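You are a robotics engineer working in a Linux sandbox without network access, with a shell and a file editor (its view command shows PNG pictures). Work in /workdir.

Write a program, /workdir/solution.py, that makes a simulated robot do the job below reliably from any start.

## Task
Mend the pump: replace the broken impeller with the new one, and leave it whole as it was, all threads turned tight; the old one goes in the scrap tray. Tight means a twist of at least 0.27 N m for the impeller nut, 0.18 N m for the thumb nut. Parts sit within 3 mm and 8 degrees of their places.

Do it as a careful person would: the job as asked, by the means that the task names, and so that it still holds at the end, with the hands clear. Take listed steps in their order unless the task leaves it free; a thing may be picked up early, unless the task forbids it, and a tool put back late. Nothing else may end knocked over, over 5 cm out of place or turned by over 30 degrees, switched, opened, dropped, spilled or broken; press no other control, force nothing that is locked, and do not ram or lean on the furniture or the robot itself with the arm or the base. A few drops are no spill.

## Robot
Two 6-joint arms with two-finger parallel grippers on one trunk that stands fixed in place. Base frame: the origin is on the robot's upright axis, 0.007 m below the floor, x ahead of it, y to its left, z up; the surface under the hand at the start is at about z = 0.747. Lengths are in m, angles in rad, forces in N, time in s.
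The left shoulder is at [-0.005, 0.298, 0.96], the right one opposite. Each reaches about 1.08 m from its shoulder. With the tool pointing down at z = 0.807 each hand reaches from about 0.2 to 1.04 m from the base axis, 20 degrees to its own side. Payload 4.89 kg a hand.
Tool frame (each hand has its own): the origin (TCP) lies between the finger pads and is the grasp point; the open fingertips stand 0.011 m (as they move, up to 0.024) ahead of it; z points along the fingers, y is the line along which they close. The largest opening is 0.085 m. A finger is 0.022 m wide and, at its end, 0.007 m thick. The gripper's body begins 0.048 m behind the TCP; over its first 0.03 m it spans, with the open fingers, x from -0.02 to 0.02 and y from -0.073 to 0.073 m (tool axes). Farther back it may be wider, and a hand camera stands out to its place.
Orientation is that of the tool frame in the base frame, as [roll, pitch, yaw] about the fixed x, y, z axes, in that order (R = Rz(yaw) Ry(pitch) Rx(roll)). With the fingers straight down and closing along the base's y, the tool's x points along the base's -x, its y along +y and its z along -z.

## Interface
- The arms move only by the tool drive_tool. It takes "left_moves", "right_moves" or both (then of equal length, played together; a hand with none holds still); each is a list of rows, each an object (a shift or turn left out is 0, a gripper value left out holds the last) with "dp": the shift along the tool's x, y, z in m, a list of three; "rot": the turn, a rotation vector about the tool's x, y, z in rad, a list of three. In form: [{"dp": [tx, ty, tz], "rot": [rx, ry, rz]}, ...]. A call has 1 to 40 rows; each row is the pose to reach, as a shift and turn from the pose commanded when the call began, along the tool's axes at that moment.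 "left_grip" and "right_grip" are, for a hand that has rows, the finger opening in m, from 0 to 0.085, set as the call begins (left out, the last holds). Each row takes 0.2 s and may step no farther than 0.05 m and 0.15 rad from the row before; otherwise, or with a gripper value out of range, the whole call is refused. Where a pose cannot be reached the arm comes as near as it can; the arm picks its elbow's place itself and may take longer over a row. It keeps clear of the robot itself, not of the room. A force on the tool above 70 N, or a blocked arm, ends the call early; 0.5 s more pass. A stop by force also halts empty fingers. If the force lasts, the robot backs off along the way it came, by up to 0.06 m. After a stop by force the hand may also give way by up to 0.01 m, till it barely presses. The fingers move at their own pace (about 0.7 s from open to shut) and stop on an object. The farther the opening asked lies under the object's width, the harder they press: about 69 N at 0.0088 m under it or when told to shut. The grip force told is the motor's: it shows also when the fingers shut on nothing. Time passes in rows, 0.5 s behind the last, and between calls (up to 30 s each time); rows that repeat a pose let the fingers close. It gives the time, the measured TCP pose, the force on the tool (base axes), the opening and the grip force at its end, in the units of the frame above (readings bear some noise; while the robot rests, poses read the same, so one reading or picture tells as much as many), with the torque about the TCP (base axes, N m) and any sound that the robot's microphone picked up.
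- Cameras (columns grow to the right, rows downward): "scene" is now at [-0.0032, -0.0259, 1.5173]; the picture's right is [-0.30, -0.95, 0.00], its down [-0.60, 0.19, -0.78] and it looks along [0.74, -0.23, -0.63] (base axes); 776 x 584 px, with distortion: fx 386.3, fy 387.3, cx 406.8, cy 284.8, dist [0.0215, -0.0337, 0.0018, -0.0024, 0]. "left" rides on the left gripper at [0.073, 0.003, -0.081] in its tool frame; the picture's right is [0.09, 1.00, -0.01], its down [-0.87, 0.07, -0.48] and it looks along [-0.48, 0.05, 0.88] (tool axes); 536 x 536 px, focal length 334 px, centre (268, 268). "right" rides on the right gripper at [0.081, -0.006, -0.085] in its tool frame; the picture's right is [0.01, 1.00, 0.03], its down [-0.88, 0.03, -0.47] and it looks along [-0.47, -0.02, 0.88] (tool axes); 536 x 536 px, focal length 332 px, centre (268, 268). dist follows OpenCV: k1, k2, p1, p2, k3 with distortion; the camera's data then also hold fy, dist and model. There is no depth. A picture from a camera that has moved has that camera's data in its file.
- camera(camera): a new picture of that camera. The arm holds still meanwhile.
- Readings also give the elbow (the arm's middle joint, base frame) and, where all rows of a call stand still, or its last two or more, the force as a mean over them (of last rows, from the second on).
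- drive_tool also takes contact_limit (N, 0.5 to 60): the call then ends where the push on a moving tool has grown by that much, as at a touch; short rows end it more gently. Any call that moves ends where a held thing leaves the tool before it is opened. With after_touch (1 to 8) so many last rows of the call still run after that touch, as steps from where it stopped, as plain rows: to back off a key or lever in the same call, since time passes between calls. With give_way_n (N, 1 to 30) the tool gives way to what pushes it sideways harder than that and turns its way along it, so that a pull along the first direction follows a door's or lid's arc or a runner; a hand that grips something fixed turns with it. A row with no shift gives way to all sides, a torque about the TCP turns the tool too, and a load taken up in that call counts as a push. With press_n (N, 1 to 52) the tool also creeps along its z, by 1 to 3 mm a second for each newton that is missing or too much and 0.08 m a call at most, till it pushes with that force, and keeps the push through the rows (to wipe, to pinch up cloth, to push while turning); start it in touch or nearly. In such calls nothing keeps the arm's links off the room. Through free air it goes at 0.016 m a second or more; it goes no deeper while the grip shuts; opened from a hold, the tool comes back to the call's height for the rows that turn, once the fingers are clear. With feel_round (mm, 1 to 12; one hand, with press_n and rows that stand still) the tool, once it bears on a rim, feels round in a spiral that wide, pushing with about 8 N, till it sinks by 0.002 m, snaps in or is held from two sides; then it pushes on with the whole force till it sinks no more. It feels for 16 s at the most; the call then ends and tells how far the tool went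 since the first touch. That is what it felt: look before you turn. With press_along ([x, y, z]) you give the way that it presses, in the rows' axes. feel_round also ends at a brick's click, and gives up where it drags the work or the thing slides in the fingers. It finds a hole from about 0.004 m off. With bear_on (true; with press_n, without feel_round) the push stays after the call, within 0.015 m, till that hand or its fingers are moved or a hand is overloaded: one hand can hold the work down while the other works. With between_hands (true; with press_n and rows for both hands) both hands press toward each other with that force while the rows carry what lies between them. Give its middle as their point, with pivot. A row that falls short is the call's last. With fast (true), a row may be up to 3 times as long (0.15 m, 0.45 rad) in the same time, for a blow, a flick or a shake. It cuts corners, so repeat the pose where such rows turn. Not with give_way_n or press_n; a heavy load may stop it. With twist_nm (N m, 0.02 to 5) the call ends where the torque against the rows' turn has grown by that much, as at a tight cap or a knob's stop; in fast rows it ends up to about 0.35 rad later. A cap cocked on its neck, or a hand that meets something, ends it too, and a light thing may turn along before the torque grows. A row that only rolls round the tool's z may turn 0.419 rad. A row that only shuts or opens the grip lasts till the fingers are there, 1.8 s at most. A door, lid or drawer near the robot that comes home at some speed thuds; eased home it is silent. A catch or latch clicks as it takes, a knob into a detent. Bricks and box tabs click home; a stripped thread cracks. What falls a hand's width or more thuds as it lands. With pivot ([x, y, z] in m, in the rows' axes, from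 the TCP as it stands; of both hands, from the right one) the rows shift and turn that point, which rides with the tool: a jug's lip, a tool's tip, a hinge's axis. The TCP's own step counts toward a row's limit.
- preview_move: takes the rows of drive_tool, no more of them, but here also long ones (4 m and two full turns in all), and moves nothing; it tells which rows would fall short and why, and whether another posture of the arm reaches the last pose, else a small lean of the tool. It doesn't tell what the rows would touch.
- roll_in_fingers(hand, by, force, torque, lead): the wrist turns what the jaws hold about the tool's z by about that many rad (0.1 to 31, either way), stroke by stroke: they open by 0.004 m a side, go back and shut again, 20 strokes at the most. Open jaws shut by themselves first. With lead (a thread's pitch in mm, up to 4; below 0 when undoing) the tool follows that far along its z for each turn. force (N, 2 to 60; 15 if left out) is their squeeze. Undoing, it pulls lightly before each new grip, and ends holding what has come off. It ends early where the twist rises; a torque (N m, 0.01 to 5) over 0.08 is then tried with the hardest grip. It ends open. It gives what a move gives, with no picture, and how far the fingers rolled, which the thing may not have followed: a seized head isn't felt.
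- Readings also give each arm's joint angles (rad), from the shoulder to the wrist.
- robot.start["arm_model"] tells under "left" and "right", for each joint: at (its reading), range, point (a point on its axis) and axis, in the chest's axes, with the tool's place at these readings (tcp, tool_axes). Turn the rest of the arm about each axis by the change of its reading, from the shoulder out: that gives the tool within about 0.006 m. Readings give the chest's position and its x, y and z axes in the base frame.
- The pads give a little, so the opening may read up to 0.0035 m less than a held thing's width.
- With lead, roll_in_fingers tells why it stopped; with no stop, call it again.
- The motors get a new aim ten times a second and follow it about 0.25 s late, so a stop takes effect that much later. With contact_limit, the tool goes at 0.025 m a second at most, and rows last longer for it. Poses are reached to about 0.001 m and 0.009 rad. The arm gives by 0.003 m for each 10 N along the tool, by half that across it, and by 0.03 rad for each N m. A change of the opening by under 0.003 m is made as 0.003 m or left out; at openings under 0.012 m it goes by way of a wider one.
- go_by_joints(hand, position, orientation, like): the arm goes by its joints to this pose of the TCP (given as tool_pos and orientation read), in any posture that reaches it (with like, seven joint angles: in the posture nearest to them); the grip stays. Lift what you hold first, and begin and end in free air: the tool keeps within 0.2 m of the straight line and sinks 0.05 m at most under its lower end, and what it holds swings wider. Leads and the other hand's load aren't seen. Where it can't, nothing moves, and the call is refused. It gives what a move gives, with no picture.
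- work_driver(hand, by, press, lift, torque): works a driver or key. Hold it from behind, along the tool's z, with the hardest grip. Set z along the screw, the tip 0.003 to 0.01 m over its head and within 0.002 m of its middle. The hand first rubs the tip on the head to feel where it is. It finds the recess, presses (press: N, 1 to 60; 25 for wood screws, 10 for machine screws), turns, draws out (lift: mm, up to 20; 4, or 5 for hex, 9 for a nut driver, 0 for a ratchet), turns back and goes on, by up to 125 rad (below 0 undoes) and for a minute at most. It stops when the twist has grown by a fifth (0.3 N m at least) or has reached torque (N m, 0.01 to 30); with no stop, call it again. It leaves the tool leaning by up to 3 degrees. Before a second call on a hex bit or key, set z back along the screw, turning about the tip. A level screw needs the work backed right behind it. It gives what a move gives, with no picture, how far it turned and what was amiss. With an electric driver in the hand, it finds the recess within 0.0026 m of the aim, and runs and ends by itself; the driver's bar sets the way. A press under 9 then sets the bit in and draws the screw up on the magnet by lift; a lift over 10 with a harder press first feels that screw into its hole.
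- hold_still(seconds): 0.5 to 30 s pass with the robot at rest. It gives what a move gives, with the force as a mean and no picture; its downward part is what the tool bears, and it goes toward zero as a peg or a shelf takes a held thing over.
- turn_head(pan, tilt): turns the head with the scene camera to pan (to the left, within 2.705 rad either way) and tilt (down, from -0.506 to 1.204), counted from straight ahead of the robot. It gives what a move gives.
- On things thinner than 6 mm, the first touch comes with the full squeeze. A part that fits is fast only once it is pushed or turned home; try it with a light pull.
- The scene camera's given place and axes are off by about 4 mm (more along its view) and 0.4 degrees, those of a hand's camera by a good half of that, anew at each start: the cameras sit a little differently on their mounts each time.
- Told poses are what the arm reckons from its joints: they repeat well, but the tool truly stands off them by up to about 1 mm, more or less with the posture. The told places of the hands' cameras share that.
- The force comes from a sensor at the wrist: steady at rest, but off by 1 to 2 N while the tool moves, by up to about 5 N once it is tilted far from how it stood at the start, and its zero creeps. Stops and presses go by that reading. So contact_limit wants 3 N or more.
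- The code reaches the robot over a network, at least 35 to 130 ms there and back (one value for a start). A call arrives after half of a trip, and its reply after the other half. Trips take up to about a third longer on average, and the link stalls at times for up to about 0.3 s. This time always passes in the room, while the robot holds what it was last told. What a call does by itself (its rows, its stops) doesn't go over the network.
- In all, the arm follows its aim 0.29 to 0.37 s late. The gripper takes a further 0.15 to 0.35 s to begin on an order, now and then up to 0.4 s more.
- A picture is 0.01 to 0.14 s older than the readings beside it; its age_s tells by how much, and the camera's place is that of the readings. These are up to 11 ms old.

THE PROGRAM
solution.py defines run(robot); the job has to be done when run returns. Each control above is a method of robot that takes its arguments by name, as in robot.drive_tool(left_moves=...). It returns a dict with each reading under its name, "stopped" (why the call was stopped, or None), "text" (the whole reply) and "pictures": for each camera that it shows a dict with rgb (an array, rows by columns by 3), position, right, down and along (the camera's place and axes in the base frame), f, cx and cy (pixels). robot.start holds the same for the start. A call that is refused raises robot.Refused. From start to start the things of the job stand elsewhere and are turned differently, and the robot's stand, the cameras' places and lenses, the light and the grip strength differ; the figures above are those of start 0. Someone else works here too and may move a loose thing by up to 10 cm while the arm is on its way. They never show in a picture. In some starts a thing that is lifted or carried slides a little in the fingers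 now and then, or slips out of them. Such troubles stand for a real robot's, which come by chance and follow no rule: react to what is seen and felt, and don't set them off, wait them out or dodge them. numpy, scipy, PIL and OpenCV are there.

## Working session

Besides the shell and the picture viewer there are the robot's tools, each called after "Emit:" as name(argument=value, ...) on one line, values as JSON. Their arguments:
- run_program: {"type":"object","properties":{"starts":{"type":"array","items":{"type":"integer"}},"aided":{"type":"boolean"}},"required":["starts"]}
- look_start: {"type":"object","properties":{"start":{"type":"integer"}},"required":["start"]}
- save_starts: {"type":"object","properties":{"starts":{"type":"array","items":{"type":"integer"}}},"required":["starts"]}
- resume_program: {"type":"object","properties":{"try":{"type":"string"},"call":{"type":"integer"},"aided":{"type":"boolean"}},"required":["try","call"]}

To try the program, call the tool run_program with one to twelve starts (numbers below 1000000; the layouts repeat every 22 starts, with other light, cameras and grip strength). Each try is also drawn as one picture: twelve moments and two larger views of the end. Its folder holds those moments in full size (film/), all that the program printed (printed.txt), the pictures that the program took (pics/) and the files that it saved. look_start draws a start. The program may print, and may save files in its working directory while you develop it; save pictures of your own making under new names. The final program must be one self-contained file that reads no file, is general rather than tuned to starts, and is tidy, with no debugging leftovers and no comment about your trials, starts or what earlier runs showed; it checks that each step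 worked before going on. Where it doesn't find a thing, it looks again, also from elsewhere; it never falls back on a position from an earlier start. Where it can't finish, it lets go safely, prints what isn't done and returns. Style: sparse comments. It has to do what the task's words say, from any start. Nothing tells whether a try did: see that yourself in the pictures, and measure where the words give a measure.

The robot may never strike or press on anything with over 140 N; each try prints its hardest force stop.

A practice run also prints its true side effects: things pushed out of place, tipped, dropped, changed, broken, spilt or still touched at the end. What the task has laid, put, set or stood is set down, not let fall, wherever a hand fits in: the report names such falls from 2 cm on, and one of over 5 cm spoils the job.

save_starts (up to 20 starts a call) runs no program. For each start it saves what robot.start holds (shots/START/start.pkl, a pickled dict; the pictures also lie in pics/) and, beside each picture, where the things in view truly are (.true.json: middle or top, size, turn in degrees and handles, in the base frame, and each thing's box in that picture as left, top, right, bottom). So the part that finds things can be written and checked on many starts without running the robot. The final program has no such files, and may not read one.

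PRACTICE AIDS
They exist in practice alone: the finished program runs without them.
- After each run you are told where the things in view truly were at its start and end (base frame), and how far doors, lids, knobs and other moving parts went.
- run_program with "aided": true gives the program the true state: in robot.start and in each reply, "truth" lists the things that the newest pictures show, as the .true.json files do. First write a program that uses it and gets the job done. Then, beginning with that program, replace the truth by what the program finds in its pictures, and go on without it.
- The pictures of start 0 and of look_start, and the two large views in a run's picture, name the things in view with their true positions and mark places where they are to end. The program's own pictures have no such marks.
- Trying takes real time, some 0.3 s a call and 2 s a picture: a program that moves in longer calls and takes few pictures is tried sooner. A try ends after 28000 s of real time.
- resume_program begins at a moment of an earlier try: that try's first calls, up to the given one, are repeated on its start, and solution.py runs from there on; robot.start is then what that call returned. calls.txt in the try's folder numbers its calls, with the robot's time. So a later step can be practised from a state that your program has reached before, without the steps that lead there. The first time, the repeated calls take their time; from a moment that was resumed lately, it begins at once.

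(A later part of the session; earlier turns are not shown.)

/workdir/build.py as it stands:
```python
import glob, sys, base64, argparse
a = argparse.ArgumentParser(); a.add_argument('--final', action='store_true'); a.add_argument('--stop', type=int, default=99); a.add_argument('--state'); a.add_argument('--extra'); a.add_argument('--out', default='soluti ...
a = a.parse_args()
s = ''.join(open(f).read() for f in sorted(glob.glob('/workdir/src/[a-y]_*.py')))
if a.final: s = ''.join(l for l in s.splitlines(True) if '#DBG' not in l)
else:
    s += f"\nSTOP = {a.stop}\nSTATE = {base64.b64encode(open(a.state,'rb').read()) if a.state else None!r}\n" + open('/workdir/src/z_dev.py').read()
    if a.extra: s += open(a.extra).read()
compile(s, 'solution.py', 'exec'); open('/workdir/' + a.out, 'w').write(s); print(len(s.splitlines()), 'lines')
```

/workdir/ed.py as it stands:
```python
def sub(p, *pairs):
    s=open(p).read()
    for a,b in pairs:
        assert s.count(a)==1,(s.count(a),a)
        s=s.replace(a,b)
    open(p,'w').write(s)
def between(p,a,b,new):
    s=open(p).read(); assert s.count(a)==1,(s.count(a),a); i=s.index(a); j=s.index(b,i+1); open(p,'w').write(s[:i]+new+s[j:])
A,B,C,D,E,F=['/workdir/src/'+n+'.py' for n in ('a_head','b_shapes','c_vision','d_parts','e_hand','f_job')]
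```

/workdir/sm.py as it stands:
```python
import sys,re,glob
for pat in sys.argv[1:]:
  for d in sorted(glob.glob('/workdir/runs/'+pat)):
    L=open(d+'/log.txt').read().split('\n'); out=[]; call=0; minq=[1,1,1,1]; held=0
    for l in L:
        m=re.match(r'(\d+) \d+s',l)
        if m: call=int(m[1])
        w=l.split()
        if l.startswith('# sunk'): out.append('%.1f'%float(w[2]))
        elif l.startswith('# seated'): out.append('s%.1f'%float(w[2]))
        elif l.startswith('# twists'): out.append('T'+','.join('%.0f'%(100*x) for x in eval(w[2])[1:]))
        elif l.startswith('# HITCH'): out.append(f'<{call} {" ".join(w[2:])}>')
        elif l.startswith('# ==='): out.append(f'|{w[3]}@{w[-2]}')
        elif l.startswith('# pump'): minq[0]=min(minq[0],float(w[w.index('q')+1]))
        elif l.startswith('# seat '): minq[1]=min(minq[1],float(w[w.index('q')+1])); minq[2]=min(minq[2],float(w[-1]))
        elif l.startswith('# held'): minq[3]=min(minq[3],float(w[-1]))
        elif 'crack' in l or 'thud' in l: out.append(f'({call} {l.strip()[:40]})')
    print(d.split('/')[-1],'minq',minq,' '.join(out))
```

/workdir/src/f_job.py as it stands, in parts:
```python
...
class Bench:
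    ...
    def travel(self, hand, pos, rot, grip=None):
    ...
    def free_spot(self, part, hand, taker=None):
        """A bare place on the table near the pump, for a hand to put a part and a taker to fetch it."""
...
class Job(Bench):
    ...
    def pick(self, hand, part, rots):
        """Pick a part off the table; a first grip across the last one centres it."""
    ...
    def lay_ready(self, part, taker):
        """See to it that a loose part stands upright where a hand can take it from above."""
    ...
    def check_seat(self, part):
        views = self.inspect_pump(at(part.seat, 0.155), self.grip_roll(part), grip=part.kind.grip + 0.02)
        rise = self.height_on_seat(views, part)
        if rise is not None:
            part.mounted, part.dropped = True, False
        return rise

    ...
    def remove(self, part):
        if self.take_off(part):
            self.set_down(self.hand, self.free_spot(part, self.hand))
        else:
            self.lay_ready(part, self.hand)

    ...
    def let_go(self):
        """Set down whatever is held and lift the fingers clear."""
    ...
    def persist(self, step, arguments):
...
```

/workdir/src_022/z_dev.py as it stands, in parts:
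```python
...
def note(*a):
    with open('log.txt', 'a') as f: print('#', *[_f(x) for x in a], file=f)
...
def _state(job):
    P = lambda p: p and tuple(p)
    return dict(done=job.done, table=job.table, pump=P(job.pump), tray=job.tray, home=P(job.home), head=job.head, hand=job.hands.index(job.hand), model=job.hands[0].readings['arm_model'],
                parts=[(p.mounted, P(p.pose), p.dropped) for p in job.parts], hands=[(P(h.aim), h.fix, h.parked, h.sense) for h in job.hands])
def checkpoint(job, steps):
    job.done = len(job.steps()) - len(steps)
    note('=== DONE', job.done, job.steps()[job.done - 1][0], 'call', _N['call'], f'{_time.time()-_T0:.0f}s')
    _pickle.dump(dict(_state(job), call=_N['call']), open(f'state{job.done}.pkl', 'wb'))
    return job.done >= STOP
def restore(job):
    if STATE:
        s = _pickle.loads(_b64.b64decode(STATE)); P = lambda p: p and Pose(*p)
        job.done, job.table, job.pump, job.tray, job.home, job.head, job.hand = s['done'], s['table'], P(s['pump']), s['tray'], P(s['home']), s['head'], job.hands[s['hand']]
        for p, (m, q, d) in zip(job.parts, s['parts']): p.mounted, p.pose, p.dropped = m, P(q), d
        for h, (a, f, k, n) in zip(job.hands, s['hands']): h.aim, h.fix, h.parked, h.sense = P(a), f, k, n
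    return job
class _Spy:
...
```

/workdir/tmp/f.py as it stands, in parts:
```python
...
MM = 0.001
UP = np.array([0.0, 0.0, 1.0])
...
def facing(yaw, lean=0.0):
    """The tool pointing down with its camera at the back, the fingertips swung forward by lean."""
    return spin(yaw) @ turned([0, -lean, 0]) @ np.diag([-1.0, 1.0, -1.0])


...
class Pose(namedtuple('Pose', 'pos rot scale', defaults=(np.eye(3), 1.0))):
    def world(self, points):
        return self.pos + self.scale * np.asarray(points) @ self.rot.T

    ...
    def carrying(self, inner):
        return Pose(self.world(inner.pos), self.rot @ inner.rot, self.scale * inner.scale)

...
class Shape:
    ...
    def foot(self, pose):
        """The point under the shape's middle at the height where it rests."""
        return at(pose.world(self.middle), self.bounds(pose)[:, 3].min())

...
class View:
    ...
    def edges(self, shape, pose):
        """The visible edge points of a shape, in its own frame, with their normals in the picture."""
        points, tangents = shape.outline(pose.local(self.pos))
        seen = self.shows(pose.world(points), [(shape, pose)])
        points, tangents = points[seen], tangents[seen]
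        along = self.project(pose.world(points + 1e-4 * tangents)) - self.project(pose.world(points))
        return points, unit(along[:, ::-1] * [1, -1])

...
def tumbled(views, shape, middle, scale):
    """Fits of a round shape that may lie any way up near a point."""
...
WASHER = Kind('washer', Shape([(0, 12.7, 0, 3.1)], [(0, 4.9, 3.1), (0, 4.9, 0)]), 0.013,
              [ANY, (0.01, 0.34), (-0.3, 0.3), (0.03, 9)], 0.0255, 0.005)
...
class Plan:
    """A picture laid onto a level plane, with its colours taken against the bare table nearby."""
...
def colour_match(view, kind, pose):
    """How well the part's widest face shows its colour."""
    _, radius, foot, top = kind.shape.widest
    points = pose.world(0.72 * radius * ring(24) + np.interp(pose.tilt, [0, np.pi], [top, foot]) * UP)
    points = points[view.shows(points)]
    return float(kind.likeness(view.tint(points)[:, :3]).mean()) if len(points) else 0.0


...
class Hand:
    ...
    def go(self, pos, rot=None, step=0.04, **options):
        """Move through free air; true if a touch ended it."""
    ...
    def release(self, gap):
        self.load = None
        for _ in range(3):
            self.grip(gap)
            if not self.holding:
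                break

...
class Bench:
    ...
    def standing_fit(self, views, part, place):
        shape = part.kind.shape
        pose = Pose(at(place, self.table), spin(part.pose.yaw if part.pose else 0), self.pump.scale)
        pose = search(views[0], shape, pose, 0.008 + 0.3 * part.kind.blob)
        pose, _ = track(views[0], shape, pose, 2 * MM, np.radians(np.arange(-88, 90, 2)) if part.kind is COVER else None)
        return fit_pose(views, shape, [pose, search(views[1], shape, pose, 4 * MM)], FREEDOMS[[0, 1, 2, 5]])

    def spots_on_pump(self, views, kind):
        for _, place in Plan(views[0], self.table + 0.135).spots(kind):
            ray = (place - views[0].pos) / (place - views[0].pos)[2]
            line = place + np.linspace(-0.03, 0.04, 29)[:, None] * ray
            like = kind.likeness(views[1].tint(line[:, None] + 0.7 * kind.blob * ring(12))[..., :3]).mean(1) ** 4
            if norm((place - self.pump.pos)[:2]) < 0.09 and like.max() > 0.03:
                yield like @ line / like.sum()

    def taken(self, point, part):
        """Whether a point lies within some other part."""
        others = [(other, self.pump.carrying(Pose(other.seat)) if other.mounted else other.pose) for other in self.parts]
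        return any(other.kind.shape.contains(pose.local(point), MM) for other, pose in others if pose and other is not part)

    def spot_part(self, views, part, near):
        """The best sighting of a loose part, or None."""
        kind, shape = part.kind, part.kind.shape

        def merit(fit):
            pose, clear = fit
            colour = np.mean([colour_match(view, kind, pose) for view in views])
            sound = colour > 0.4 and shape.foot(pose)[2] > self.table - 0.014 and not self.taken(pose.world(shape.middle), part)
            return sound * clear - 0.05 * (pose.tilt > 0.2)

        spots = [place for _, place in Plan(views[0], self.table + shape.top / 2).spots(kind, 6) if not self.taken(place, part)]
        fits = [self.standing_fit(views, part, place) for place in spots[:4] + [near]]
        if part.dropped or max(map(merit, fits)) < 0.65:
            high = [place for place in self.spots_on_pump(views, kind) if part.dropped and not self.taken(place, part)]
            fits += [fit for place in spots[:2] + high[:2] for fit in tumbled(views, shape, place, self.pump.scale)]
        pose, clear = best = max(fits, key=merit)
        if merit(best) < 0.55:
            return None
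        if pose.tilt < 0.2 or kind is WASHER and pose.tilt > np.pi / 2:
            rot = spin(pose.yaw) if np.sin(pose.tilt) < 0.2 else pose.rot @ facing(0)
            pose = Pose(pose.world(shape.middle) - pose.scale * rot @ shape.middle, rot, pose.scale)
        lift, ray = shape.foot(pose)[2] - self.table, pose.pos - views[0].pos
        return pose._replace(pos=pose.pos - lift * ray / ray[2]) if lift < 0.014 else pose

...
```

View /workdir/tmp/a.png

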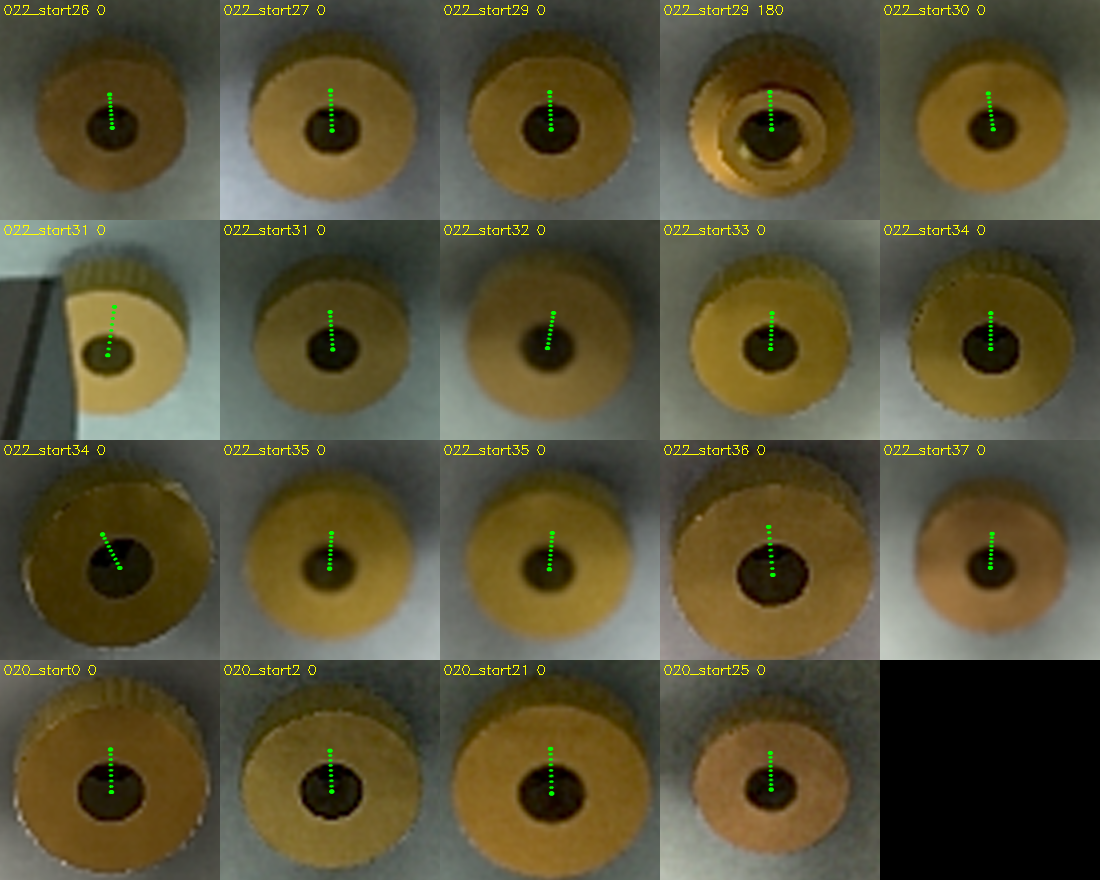

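```bash
cd /workdir && python3 - <<'E'
from ed import *
between(F,"        def merit(fit):","        if pose.tilt < 0.2 or kind is WASHER",'''        def evidence(fit):
            pose, clear = fit
            sound = (np.mean([colour_match(view, kind, pose) for view in views]) > 0.4 and clear > 0.55
                     and shape.foot(pose)[2] > self.table - 0.014 and not self.taken(pose.world(shape.middle), part))
            return sound * (clear - 0.45 - 0.07 * np.sin(pose.tilt)) * sum(len(v.edges(shape, pose)[0]) for v in views)

        spots = Plan(views[0], self.table + shape.top / 2).spots(kind, 6)
        spots = [place for _, place in spots if not self.taken(place, part)]
        fits = [self.standing_fit(views, part, place) for place in spots[:4] + [near]]
        if part.dropped or not any(fit[1] > 0.65 and evidence(fit) for fit in fits):
            high = [place for place in self.spots_on_pump(views, kind) if part.dropped and not self.taken(place, part)]
            fits += [fit for place in spots[:2] + high[:2] for fit in tumbled(views, shape, place, self.pump.scale)]
        pose, _ = best = max(fits, key=evidence)
        note('  cand', kind.name, [(round(np.degrees(f[0].tilt)), round(100 * f[1]), round(evidence(f))) for f in sorted(fits, key=evidence)[::-1][:5]], shape.foot(pose) / MM, pose.rot[:, 2])  #DBG
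        if not evidence(best):
            return None
''')
E
python3 build.py --final --out tmp/f.py && python3 chk.py tmp/f.py | grep -v 'unused local'; python3 build.py
```

```text
1424 lines
unused globals {'run', 'side'}
unused methods/attrs set()
unknown self attrs {'shape', 'pitch', 'depth', 'name', 'scale', 'blob', 'colour', '_replace'}
1506 lines
```

Emit:
run_program(starts=[28,29,35,36], aided=true)

```text
start 28: the program ran to its end; ended at 1344 s after 750 calls; force stops 0; side effects: none; picture: runs/024_start28/film.png
truly, at the start (base frame, m): spare sump pump middle [0.759, -0.121, 0.819], turned -100.0 degrees; new impeller middle [0.719, -0.348, 0.756], turned -6.0 degrees; intake cover middle [0.75, -0.12, 0.875], turned -100.0 degrees; thumb nut middle [0.761, -0.063, 0.884], turned 95.0 degrees; thumb nut middle [0.74, -0.176, 0.884], turned 120.0 degrees; scrap top [0.844, 0.173, 0.75], turned -93.0 degrees; sump pump leaflet middle [0.911, -0.403, 0.877], turned -102.0 degrees; scrap tray middle [0.844, 0.173, 0.759], turned -93.0 degrees
truly, at the end (base frame, m): spare sump pump middle [0.759, -0.121, 0.819], turned -99.0 degrees; intake cover middle [0.75, -0.119, 0.875], turned -99.0 degrees; thumb nut middle [0.759, -0.063, 0.883], turned 87.0 degrees; thumb nut middle [0.74, -0.177, 0.883], turned 129.0 degrees; broken impeller middle [0.845, 0.172, 0.76], turned -57.0 degrees; scrap top [0.844, 0.173, 0.75], turned -93.0 degrees
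Hitch: the new impeller slipped out of the fingers.
Hitch: the washer has slid in the fingers.
The pump is mended.

start 29: the program ran to its end; ended at 1382 s after 733 calls; force stops 0; side effects: none; picture: runs/024_start29/film.png
truly, at the start (base frame, m): spare sump pump middle [0.786, -0.183, 0.809], turned -100.0 degrees; new impeller middle [0.746, -0.41, 0.743], turned -6.0 degrees; intake cover middle [0.776, -0.182, 0.867], turned -100.0 degrees; thumb nut middle [0.787, -0.122, 0.876], turned 133.0 degrees; thumb nut middle [0.766, -0.241, 0.877], turned 8.0 degrees; scrap top [0.863, 0.076, 0.737], turned -120.0 degrees
truly, at the end (base frame, m): spare sump pump middle [0.786, -0.184, 0.809], turned -100.0 degrees; intake cover middle [0.777, -0.183, 0.867], turned -100.0 degrees; thumb nut middle [0.787, -0.123, 0.875], turned 66.0 degrees; thumb nut middle [0.765, -0.242, 0.875], turned -13.0 degrees; broken impeller middle [0.864, 0.078, 0.747], turned -50.0 degrees; scrap top [0.863, 0.076, 0.737], turned -120.0 degrees
Hitch: the impeller nut has slid in the fingers.
Hitch: the impeller nut slipped out of the fingers.
The pump is mended.

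start 35: the program ran to its end; ended at 1345 s after 710 calls; force stops 0; side effects: none; picture: runs/024_start35/film.png
truly, at the start (base frame, m): spare sump pump middle [0.868, -0.057, 0.826], turned -91.0 degrees; new impeller middle [0.907, -0.295, 0.758], turned -84.0 degrees; intake cover middle [0.858, -0.057, 0.886], turned -91.0 degrees; thumb nut middle [0.859, 0.005, 0.895], turned 50.0 degrees; thumb nut middle [0.856, -0.119, 0.894], turned -91.0 degrees; scrap top [0.911, 0.256, 0.75], turned -96.0 degrees; scrap tray middle [0.911, 0.256, 0.759], turned -96.0 degrees
truly, at the end (base frame, m): spare sump pump middle [0.869, -0.059, 0.826], turned -92.0 degrees; intake cover middle [0.86, -0.058, 0.886], turned -93.0 degrees; thumb nut middle [0.862, 0.004, 0.894], turned -143.0 degrees; thumb nut middle [0.857, -0.121, 0.894], turned 75.0 degrees; broken impeller middle [0.913, 0.257, 0.762], turned -50.0 degrees; scrap top [0.911, 0.256, 0.75], turned -96.0 degrees
The pump is mended.

start 36: the program ran to its end; ended at 1208 s after 676 calls; force stops 0; side effects: none; picture: runs/024_start36/film.png
truly, at the start (base frame, m): spare sump pump middle [0.704, -0.061, 0.813], turned -88.0 degrees; new impeller middle [0.74, -0.252, 0.747], turned -82.0 degrees; intake cover middle [0.694, -0.062, 0.87], turned -88.0 degrees; thumb nut middle [0.692, -0.001, 0.879], turned -4.0 degrees; thumb nut middle [0.696, -0.122, 0.88], turned -132.0 degrees; scrap top [0.759, 0.218, 0.74], turned -118.0 degrees; scrap tray middle [0.759, 0.218, 0.749], turned -118.0 degrees
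truly, at the end (base frame, m): spare sump pump middle [0.699, -0.063, 0.813], turned -91.0 degrees; intake cover middle [0.689, -0.063, 0.87], turned -91.0 degrees; thumb nut middle [0.69, -0.003, 0.879], turned 81.0 degrees; thumb nut middle [0.688, -0.123, 0.879], turned 6.0 degrees; broken impeller middle [0.761, 0.22, 0.751], turned -76.0 degrees; scrap top [0.759, 0.218, 0.74], turned -118.0 degrees
Hitch: the broken impeller slipped out of the fingers.
The pump is mended.
```

```bash
cd /workdir; cp -r src src_024; python3 sm.py '024_*'; for s in 28 29 35 36; do echo == $s; grep -E '^# (  cand|way|HITCH|seat )' runs/024_start$s/log.txt | cut -c1-170; done
```

```text
024_start28 minq [0.657, 0.0, -0.685, 0.636] |1@27 |2@89 |3@156 |4@178 |5@233 |6@252 |7@294 <321 the new impeller slipped out of the fingers> 12.0 s-0.2 |8@366 <392 the washer has slid in the fingers> 1.2 1.1 10.6 s0.3 |9@458 4.4 T22,23,31,33,39,43,33,23,-0,28,54,52 |10@543 10.7 s0.5 |11@572 2.5 T13,19,23,24,25,28,30,36 |12@660 2.3 T16,13,7,12,28,30,34 |13@748 |14@748
024_start29 minq [0.727, 0.518, 0.324, 0.716] |1@27 |2@91 |3@154 |4@173 |5@234 |6@256 |7@300 11.3 s-0.2 |8@345 11.1 s0.4 |9@386 <406 the impeller nut has slid in the fingers> (442 > heard: thud) <442 the impeller nut slipped out of the fingers> 4.6 T24,30,39,44,43 |10@525 11.1 s0.3 |11@555 3.4 T16,16,21,21,22,18,11,4,-11,12,31,30 |12@637 0.0 -0.6 0.1 0.9 3.5 T12,19,16,24,19,24,33,37 |13@730 |14@730
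024_start35 minq [0.651, 0.682, 0.413, 0.579] |1@47 |2@109 |3@181 |4@200 |5@259 |6@280 |7@325 11.2 s-0.1 |8@372 10.7 s0.4 |9@412 4.2 T18,16,26,28,36,39,54,47 |10@489 10.7 s1.3 |11@517 0.6 2.9 T15,17,21,25,22,20,13,7,-0,14,26,34,34 |12@609 0.4 -0.2 -0.0 2.9 T11,18,12,24,27,30,38 |13@694 |14@709
024_start36 minq [0.73, 0.28, -0.439, 0.62] |1@27 |2@83 |3@136 |4@155 |5@215 |6@234 <266 the broken impeller slipped out of the fingers> |7@302 10.2 s0.4 |8@344 11.2 s0.1 |9@380 2.1 T35,36,44,43,50,50 |10@454 12.0 s0.4 |11@484 -0.2 0.3 -0.5 0.4 -0.1 0.2 -0.0 4.3 T10,11,18,22,26,29,26,22,17,9,17,26,35,39 |12@596 4.5 T14,19,21,22,13,26,31,27,16,9,26,28,33,34 |13@674 |14@674
== 28
# seat thumb nut rise 0.500 q 0.904 col 1.000 0.741
# seat thumb nut rise 1.000 q 0.911 col 1.000 0.773
# seat cover rise -1.000 q 0.759 col 1.000 0.955
# seat impeller nut rise -0.500 q 0.851 col 1.000 0.457
# seat washer rise 0.000 q 0.906 col 1.000 0.881
# seat broken impeller rise -2.00 q 0.914 col 0.995 0.754
#   cand broken impeller [[0,94,225],[0,94,224]] [578.7,-40.0,743.2] [0.000,0.000,1.000]
#   cand new impeller [[0,93,220],[0,93,219],[0,19,0],[0,46,0],[0,49,0]] [719.6,-348.0,744.6] [0.000,0.000,1.000]
#   cand new impeller [[0,84,181],[0,84,179],[0,42,0],[0,45,0]] [719.2,-348.0,745.5] [0.000,0.000,1.000]
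# HITCH the new impeller slipped out of the fingers
# seat new impeller rise -2.00 q 0.252 col 0.990 -0.685
#   cand new impeller [[1,93,222],[0,93,221],[0,93,220],[34,79,140],[138,85,89]] [714.4,-348.7,746.7] [-0.020,-0.003,1.000]
#   cand new impeller [[0,86,189],[1,86,189],[0,85,184],[46,58,26],[134,58,25]] [714.2,-348.2,745.4] [0.000,0.000,1.000]
# seat new impeller rise 0.500 q 0.825 col 0.981 0.360
#   cand washer [[0,94,94],[0,93,93],[0,30,0],[0,24,0],[0,58,0]] [476.7,-79.3,745.4] [0.000,0.000,1.000]
# HITCH the washer has slid in the fingers
# seat washer rise 4.00 q 0 col 1.000 -0.357
#   cand washer [[0,100,106],[0,100,106],[8,100,103],[170,100,102],[166,100,100]] [482.2,-79.0,745.0] [0.000,0.000,1.000]
#   cand washer [[0,93,92],[1,93,91],[178,93,91],[0,92,91],[169,83,70]] [481.0,-78.7,745.9] [0.000,0.000,1.000]
# seat washer rise -1.000 q 0.887 col 1.000 0.576
#   cand impeller nut [[0,100,110],[0,99,109],[0,19,0],[0,43,0],[0,39,0]] [458.6,-225.8,746.5] [0.000,0.000,1.000]
# seat impeller nut rise -1.000 q 0.950 col 1.000 0.596
#   cand cover [[0,79,399],[0,79,398]] [563.1,-252.5,744.6] [0.000,0.000,1.000]
# seat cover rise -1.000 q 0.744 col 0.998 0.952
#   cand thumb nut [[0,97,110],[0,96,108]] [539.4,-121.0,745.6] [0.000,0.000,1.000]
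# seat thumb nut rise -1.000 q 0.862 col 1.000 0.716
#   cand thumb nut [[0,95,106],[0,95,106]] [474.2,-154.2,745.5] [0.000,0.000,1.000]
# seat thumb nut rise -0.500 q 0.869 col 1.000 0.656
== 29
# seat thumb nut rise 0.500 q 0.867 col 1.000 0.719
# seat thumb nut rise 1.000 q 0.866 col 0.996 0.873
# seat cover rise -0.500 q 0.747 col 0.953 1.005
# seat impeller nut rise -0.500 q 0.938 col 1.000 0.652
# seat washer rise -0.500 q 0.867 col 1.000 0.930
# seat broken impeller rise -1.000 q 0.934 col 0.992 0.796
#   cand broken impeller [[0,91,211],[0,91,210]] [578.6,-92.6,731.1] [0.000,0.000,1.000]
#   cand new impeller [[0,90,209],[0,90,208],[0,15,0],[0,43,0],[0,52,0]] [746.8,-409.8,732.8] [0.000,0.000,1.000]
#   cand new impeller [[0,85,182],[0,84,180],[0,11,0],[0,12,0],[0,47,0]] [746.1,-409.7,732.7] [0.000,0.000,1.000]
# seat new impeller rise 0.000 q 0.856 col 0.805 0.553
#   cand washer [[0,96,98],[0,95,97],[0,43,0],[0,28,0],[0,27,0]] [637.7,-307.8,732.8] [0.000,0.000,1.000]
# seat washer rise -0.500 q 0.765 col 1.000 0.546
#   cand impeller nut [[0,100,111],[0,100,111],[0,37,0],[0,18,0],[0,39,0]] [492.0,-201.5,733.2] [0.000,0.000,1.000]
# HITCH the impeller nut has slid in the fingers
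# seat impeller nut rise -2.00 q 0.518 col 0.000 0.448
#   cand impeller nut [[16,100,102],[16,100,101],[17,100,101],[16,100,101],[16,100,101]] [496.1,-202.0,730.6] [-0.264,-0.077,0.961]
#   cand impeller nut [[2,100,111],[0,100,111],[0,100,111],[30,78,56],[80,63,23]] [493.8,-202.3,732.8] [0.029,0.014,0.999]
# HITCH the impeller nut slipped out of the fingers
# seat impeller nut rise -2.00 q 0.532 col 0.000 0.324
#   cand impeller nut [[0,98,109],[1,98,109],[31,87,75],[37,87,71],[148,70,59]] [508.8,-30.8,729.3] [0.000,0.000,1.000]
#   cand impeller nut [[2,98,107],[0,98,107],[0,98,107],[31,77,53],[32,73,47]] [506.8,-32.6,732.6] [0.015,0.024,1.000]
# seat impeller nut rise -1.000 q 0.944 col 1.000 0.715
#   cand cover [[0,78,382],[0,78,382],[0,26,0]] [532.9,-336.9,731.2] [0.000,0.000,1.000]
# seat cover rise -0.500 q 0.729 col 0.958 0.974
#   cand thumb nut [[0,92,99],[0,92,99]] [565.7,-183.5,732.8] [0.000,0.000,1.000]
# seat thumb nut rise 0.000 q 0.862 col 1.000 0.756
#   cand thumb nut [[0,95,106],[0,95,106]] [619.7,-234.9,732.3] [0.000,0.000,1.000]
# seat thumb nut rise -0.500 q 0.905 col 0.998 0.793
== 35
# seat thumb nut rise 1.000 q 0.843 col 0.820 0.718
# seat thumb nut rise 0.500 q 0.861 col 0.586 0.697
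# seat cover rise 0.000 q 0.716 col 0.998 0.974
# seat impeller nut rise 2.00 q 0.840 col 1.000 0.413
# seat washer rise 0.000 q 0.816 col 1.000 0.727
# seat broken impeller rise -1.000 q 0.826 col 0.913 0.643
#   cand broken impeller [[0,93,220],[0,93,218]] [611.4,219.1,744.6] [0.000,0.000,1.000]
#   cand new impeller [[0,92,215],[0,91,215],[0,35,0],[0,41,0],[0,45,0]] [905.6,-294.3,749.5] [0.000,0.000,1.000]
#   cand new impeller [[0,79,153],[0,78,152],[0,13,0]] [906.1,-294.1,748.9] [0.000,0.000,1.000]
# seat new impeller rise 1.000 q 0.714 col 0.897 0.479
#   cand washer [[0,86,79],[0,86,78],[0,46,0],[0,24,0],[0,36,0]] [683.6,-186.0,747.5] [0.000,0.000,1.000]
# seat washer rise -0.500 q 0.697 col 0.990 0.426
#   cand impeller nut [[0,98,107],[0,98,107],[0,34,0],[0,32,0],[0,22,0]] [587.4,-212.8,747.9] [0.000,0.000,1.000]
# seat impeller nut rise 0.500 q 0.870 col 1.000 0.604
#   cand cover [[0,70,286],[0,70,285]] [657.5,107.8,746.5] [0.000,0.000,1.000]
# seat cover rise -0.500 q 0.682 col 0.998 0.964
#   cand thumb nut [[0,95,104],[0,94,102]] [588.3,-69.0,747.2] [0.000,0.000,1.000]
# seat thumb nut rise 0.000 q 0.832 col 0.700 0.673
#   cand thumb nut [[0,94,103],[0,94,103]] [608.8,-140.8,748.4] [0.000,0.000,1.000]
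# seat thumb nut rise 0.500 q 0.883 col 0.657 0.804
== 36
# seat thumb nut rise 0.000 q 0.881 col 0.890 0.797
# seat thumb nut rise 0.500 q 0.821 col 0.899 0.709
# seat cover rise -1.000 q 0.760 col 0.983 0.991
# seat impeller nut rise -0.500 q 0.965 col 1.000 0.835
# seat washer rise 0.500 q 0.837 col 1.000 0.884
# seat broken impeller rise -0.500 q 0.900 col 1.000 0.843
#   cand broken impeller [[0,89,204],[0,89,204]] [493.5,28.5,731.1] [0.000,0.000,1.000]
# HITCH the broken impeller slipped out of the fingers
# seat broken impeller rise -2.00 q 0.280 col 0.000 -0.439
#   cand broken impeller [[0,96,226],[0,95,223],[38,61,0],[116,48,0],[58,56,0]] [555.8,90.7,734.1] [0.003,-0.005,1.000]
#   cand broken impeller [[0,91,213],[0,90,208],[1,90,205],[160,56,0],[121,27,0]] [556.5,89.9,732.4] [0.000,0.000,1.000]
#   cand new impeller [[0,94,226],[0,93,221],[0,58,61],[0,60,0],[0,30,0]] [739.7,-251.3,735.1] [0.000,0.000,1.000]
#   cand new impeller [[0,88,198],[0,88,198],[0,16,0],[0,25,0],[0,45,0]] [740.3,-251.0,734.4] [0.000,0.000,1.000]
# seat new impeller rise 0.500 q 0.736 col 0.924 0.632
#   cand washer [[0,94,95],[0,94,95],[0,28,0],[0,28,0],[0,49,0]] [415.6,-24.9,736.5] [0.000,0.000,1.000]
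# seat washer rise -2.00 q 0.709 col 1.000 0.605
#   cand impeller nut [[0,99,109],[0,99,108],[0,33,0],[0,20,0],[0,29,0]] [431.1,-114.8,735.9] [0.000,0.000,1.000]
# seat impeller nut rise -0.500 q 0.925 col 1.000 0.876
#   cand cover [[0,79,403],[0,79,403]] [488.3,-238.1,734.8] [0.000,0.000,1.000]
# seat cover rise 0.000 q 0.716 col 0.980 0.974
#   cand thumb nut [[0,91,97],[0,91,97]] [480.4,-61.4,736.4] [0.000,0.000,1.000]
# seat thumb nut rise -0.500 q 0.841 col 0.908 0.711
#   cand thumb nut [[0,90,95],[0,90,95]] [534.4,-112.9,735.9] [0.000,0.000,1.000]
# seat thumb nut rise -0.500 q 0.886 col 0.915 0.801
```

View /workdir/runs/024_start36/film.png

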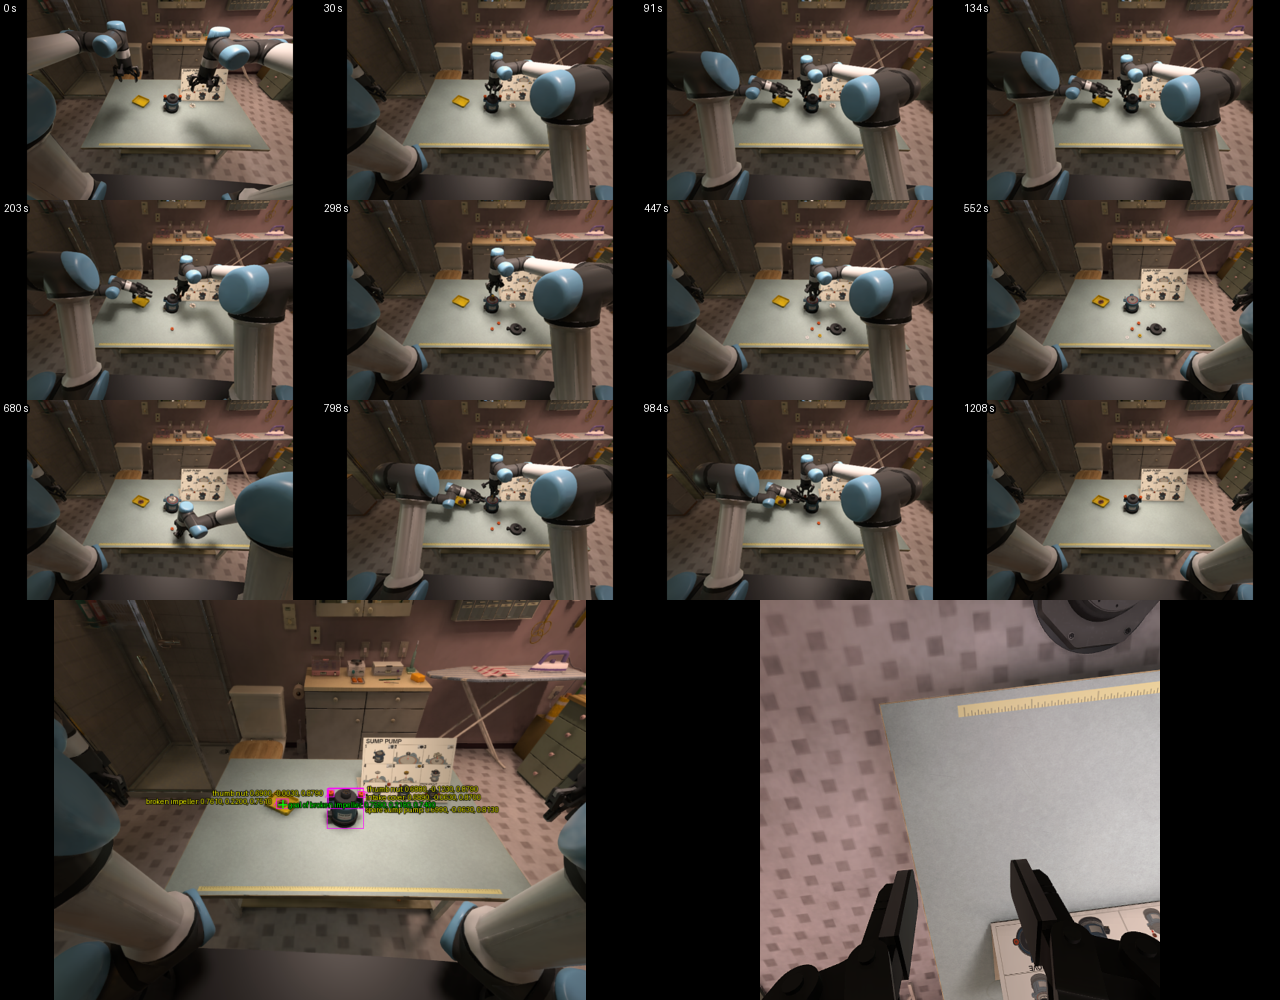

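```bash
cd /workdir && cat > x4.py <<'E'

def _drop(job, part, where, rot):
    hand = job.hand
    job.lay_ready(part, hand); job.pick(hand, part, [facing(0)])
    job.travel(hand, where() , rot)
    part.pose, part.dropped = hand.pose.carrying(hand.held), True
    hand.release(hand.gap + 0.02); hand.go(hand.aim.pos + 0.03 * UP)
def _true(part):
    return [(t['centre'], t['tilt']) for t in _LAST.get('truth') or [] if part.kind.name in t['name']]
def run(robot):
  try:
    job = restore(Job(_Spy(robot)))
    steps = job.steps()[getattr(job, 'done', 0):]
    while len(job.steps()) - len(steps) < UPTO and job.persist(*steps[0][1:]):
        steps.pop(0); checkpoint(job, steps)
    rng = np.random.default_rng(int(job.table * 1e7))
    for part, where, rot in scenarios(job, rng):
        if getattr(part, 'lost', False): continue
        note('@@ DROP', part.kind.name, _N['call'])
        if job.persist(_drop, (job, part, where, rot)):
            note('@@ let go', _N['call'], (job.hand.aim.pos - job.pump.pos) / MM)
            _pickle.dump(dict(_state(job), call=_N['call']), open(f'drop{_N["call"]}.pkl', 'wb'))
            for k in range(3):
                try:
                    if job.check_seat(part) is not None: job.remove(part)
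                    job.lay_ready(part, job.hand); note('@@ READY', _N['call'], _true(part)); break
                except (Trouble, robot.Refused) as t:
                    note('HITCH', str(t)); job.let_go()
                    if 'nowhere' in str(t): part.lost = True; break
            else: part.lost = True
        else: part.lost = True
  except Exception:
    note(_tb.format_exc()); raise
E
cp x4.py x5.py; cat >> x5.py <<'E'
UPTO = 2
def scenarios(job, rng):
    for part, h in ((job.thumbs[0], 0.06), (job.new, 0.08), (job.thumbs[0], 0.08)):
        yield part, (lambda: job.free_spot(part, job.hand) + h * UP), facing(0, -rng.uniform(1.0, 1.25))
E
python3 build.py --extra x5.py
```

```text
1543 lines
```

Emit:
run_program(starts=[28,29,34,36], aided=true)

```text
start 28: the program ran to its end; ended at 544 s after 332 calls; force stops 1, the hardest at 148 N; side effects: sp impeller was dropped, not set down; picture: runs/025_start28/film.png
truly, at the start (base frame, m): spare sump pump middle [0.759, -0.121, 0.819], turned -100.0 degrees; new impeller middle [0.719, -0.348, 0.756], turned -6.0 degrees; intake cover middle [0.75, -0.12, 0.875], turned -100.0 degrees; thumb nut middle [0.761, -0.063, 0.884], turned 95.0 degrees; thumb nut middle [0.74, -0.176, 0.884], turned 120.0 degrees; scrap top [0.844, 0.173, 0.75], turned -93.0 degrees; sump pump leaflet middle [0.911, -0.403, 0.877], turned -102.0 degrees; scrap tray middle [0.844, 0.173, 0.759], turned -93.0 degrees
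truly, at the end (base frame, m): 
Hitch: the right arm was stopped.
Hitch: the right arm fell short.
Hitch: the right arm fell short.
Hitch: the right arm fell short.
Hitch: the right arm was stopped.
While letting go: the right arm was stopped.
Hitch: the new impeller slipped out of the fingers.
Hitch: the right arm fell short.
Hitch: the right arm fell short.
Hitch: the right arm fell short.
Hitch: the right arm fell short.

start 29: the program ran to its end; ended at 806 s after 487 calls; force stops 0; side effects: sp thumb0 on the floor; picture: runs/025_start29/film.png
truly, at the start (base frame, m): spare sump pump middle [0.786, -0.183, 0.809], turned -100.0 degrees; new impeller middle [0.746, -0.41, 0.743], turned -6.0 degrees; intake cover middle [0.776, -0.182, 0.867], turned -100.0 degrees; thumb nut middle [0.787, -0.122, 0.876], turned 133.0 degrees; thumb nut middle [0.766, -0.241, 0.877], turned 8.0 degrees; scrap top [0.863, 0.076, 0.737], turned -120.0 degrees
truly, at the end (base frame, m): spare sump pump middle [0.8, -0.181, 0.809], turned -100.0 degrees; new impeller middle [0.525, -0.136, 0.743], turned -111.0 degrees; intake cover middle [0.792, -0.179, 0.867], turned -100.0 degrees; thumb nut middle [0.462, -0.3, 0.004], turned 179.0 degrees; thumb nut middle [0.78, -0.238, 0.877], turned -5.0 degrees; scrap top [0.863, 0.076, 0.737], turned -120.0 degrees; sump pump leaflet middle [1.178, -0.455, 0.862], turned -98.0 degrees
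Hitch: the right arm was stopped.
While letting go: the right arm was stopped.
Hitch: the new impeller slipped out of the fingers.
Hitch: the right arm was stopped.
Hitch: the right arm was stopped.
Hitch: the right arm fell short.

start 34: the program ran to its end; ended at 460 s after 276 calls; force stops 1, the hardest at 153 N; side effects: none; picture: runs/025_start34/film.png
truly, at the start (base frame, m): spare sump pump middle [0.721, 0.025, 0.814], turned -91.0 degrees; new impeller middle [0.716, -0.205, 0.747], turned 3.0 degrees; intake cover middle [0.711, 0.025, 0.873], turned -91.0 degrees; impeller nut middle [0.711, 0.025, 0.888], turned -27.0 degrees; thumb nut middle [0.712, 0.086, 0.881], turned -10.0 degrees; thumb nut middle [0.71, -0.037, 0.881], turned -91.0 degrees; scrap top [0.766, 0.324, 0.74], turned -108.0 degrees; scrap tray middle [0.766, 0.324, 0.75], turned -108.0 degrees
truly, at the end (base frame, m): spare sump pump middle [0.721, 0.024, 0.814], turned -91.0 degrees; new impeller middle [0.382, -0.068, 0.747], turned 34.0 degrees; intake cover middle [0.712, 0.025, 0.873], turned -92.0 degrees; thumb nut middle [0.649, -0.174, 0.748], turned 88.0 degrees; thumb nut middle [0.71, -0.037, 0.881], turned -86.0 degrees
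Hitch: the left arm was stopped.
While letting go: the left arm was stopped.
Hitch: the thumb nut slipped out of the fingers.
Hitch: the fingers missed the thumb nut.
Hitch: the left arm was stopped.
While letting go: the left arm was stopped.
Hitch: the thumb nut slipped out of the fingers.
Hitch: the left arm fell short.
While letting go: the left arm was stopped.
Hitch: the new impeller slipped out of the fingers.

start 36: the program ran to its end; ended at 490 s after 272 calls; force stops 2, the hardest at 87 N; side effects: none; picture: runs/025_start36/film.png
truly, at the start (base frame, m): spare sump pump middle [0.704, -0.061, 0.813], turned -88.0 degrees; new impeller middle [0.74, -0.252, 0.747], turned -82.0 degrees; intake cover middle [0.694, -0.062, 0.87], turned -88.0 degrees; thumb nut middle [0.692, -0.001, 0.879], turned -4.0 degrees; thumb nut middle [0.696, -0.122, 0.88], turned -132.0 degrees; scrap top [0.759, 0.218, 0.74], turned -118.0 degrees; scrap tray middle [0.759, 0.218, 0.749], turned -118.0 degrees
truly, at the end (base frame, m): spare sump pump middle [0.711, -0.051, 0.813], turned -82.0 degrees; new impeller middle [0.393, -0.027, 0.747], turned -23.0 degrees; intake cover middle [0.701, -0.054, 0.87], turned -83.0 degrees; thumb nut middle [0.14, -0.139, 0.058], turned -113.0 degrees; thumb nut middle [0.709, -0.112, 0.88], turned -135.0 degrees; scrap top [0.759, 0.218, 0.74], turned -118.0 degrees
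Hitch: the right arm was stopped.
While letting go: the right arm was stopped.
Hitch: the new impeller slipped out of the fingers.
```

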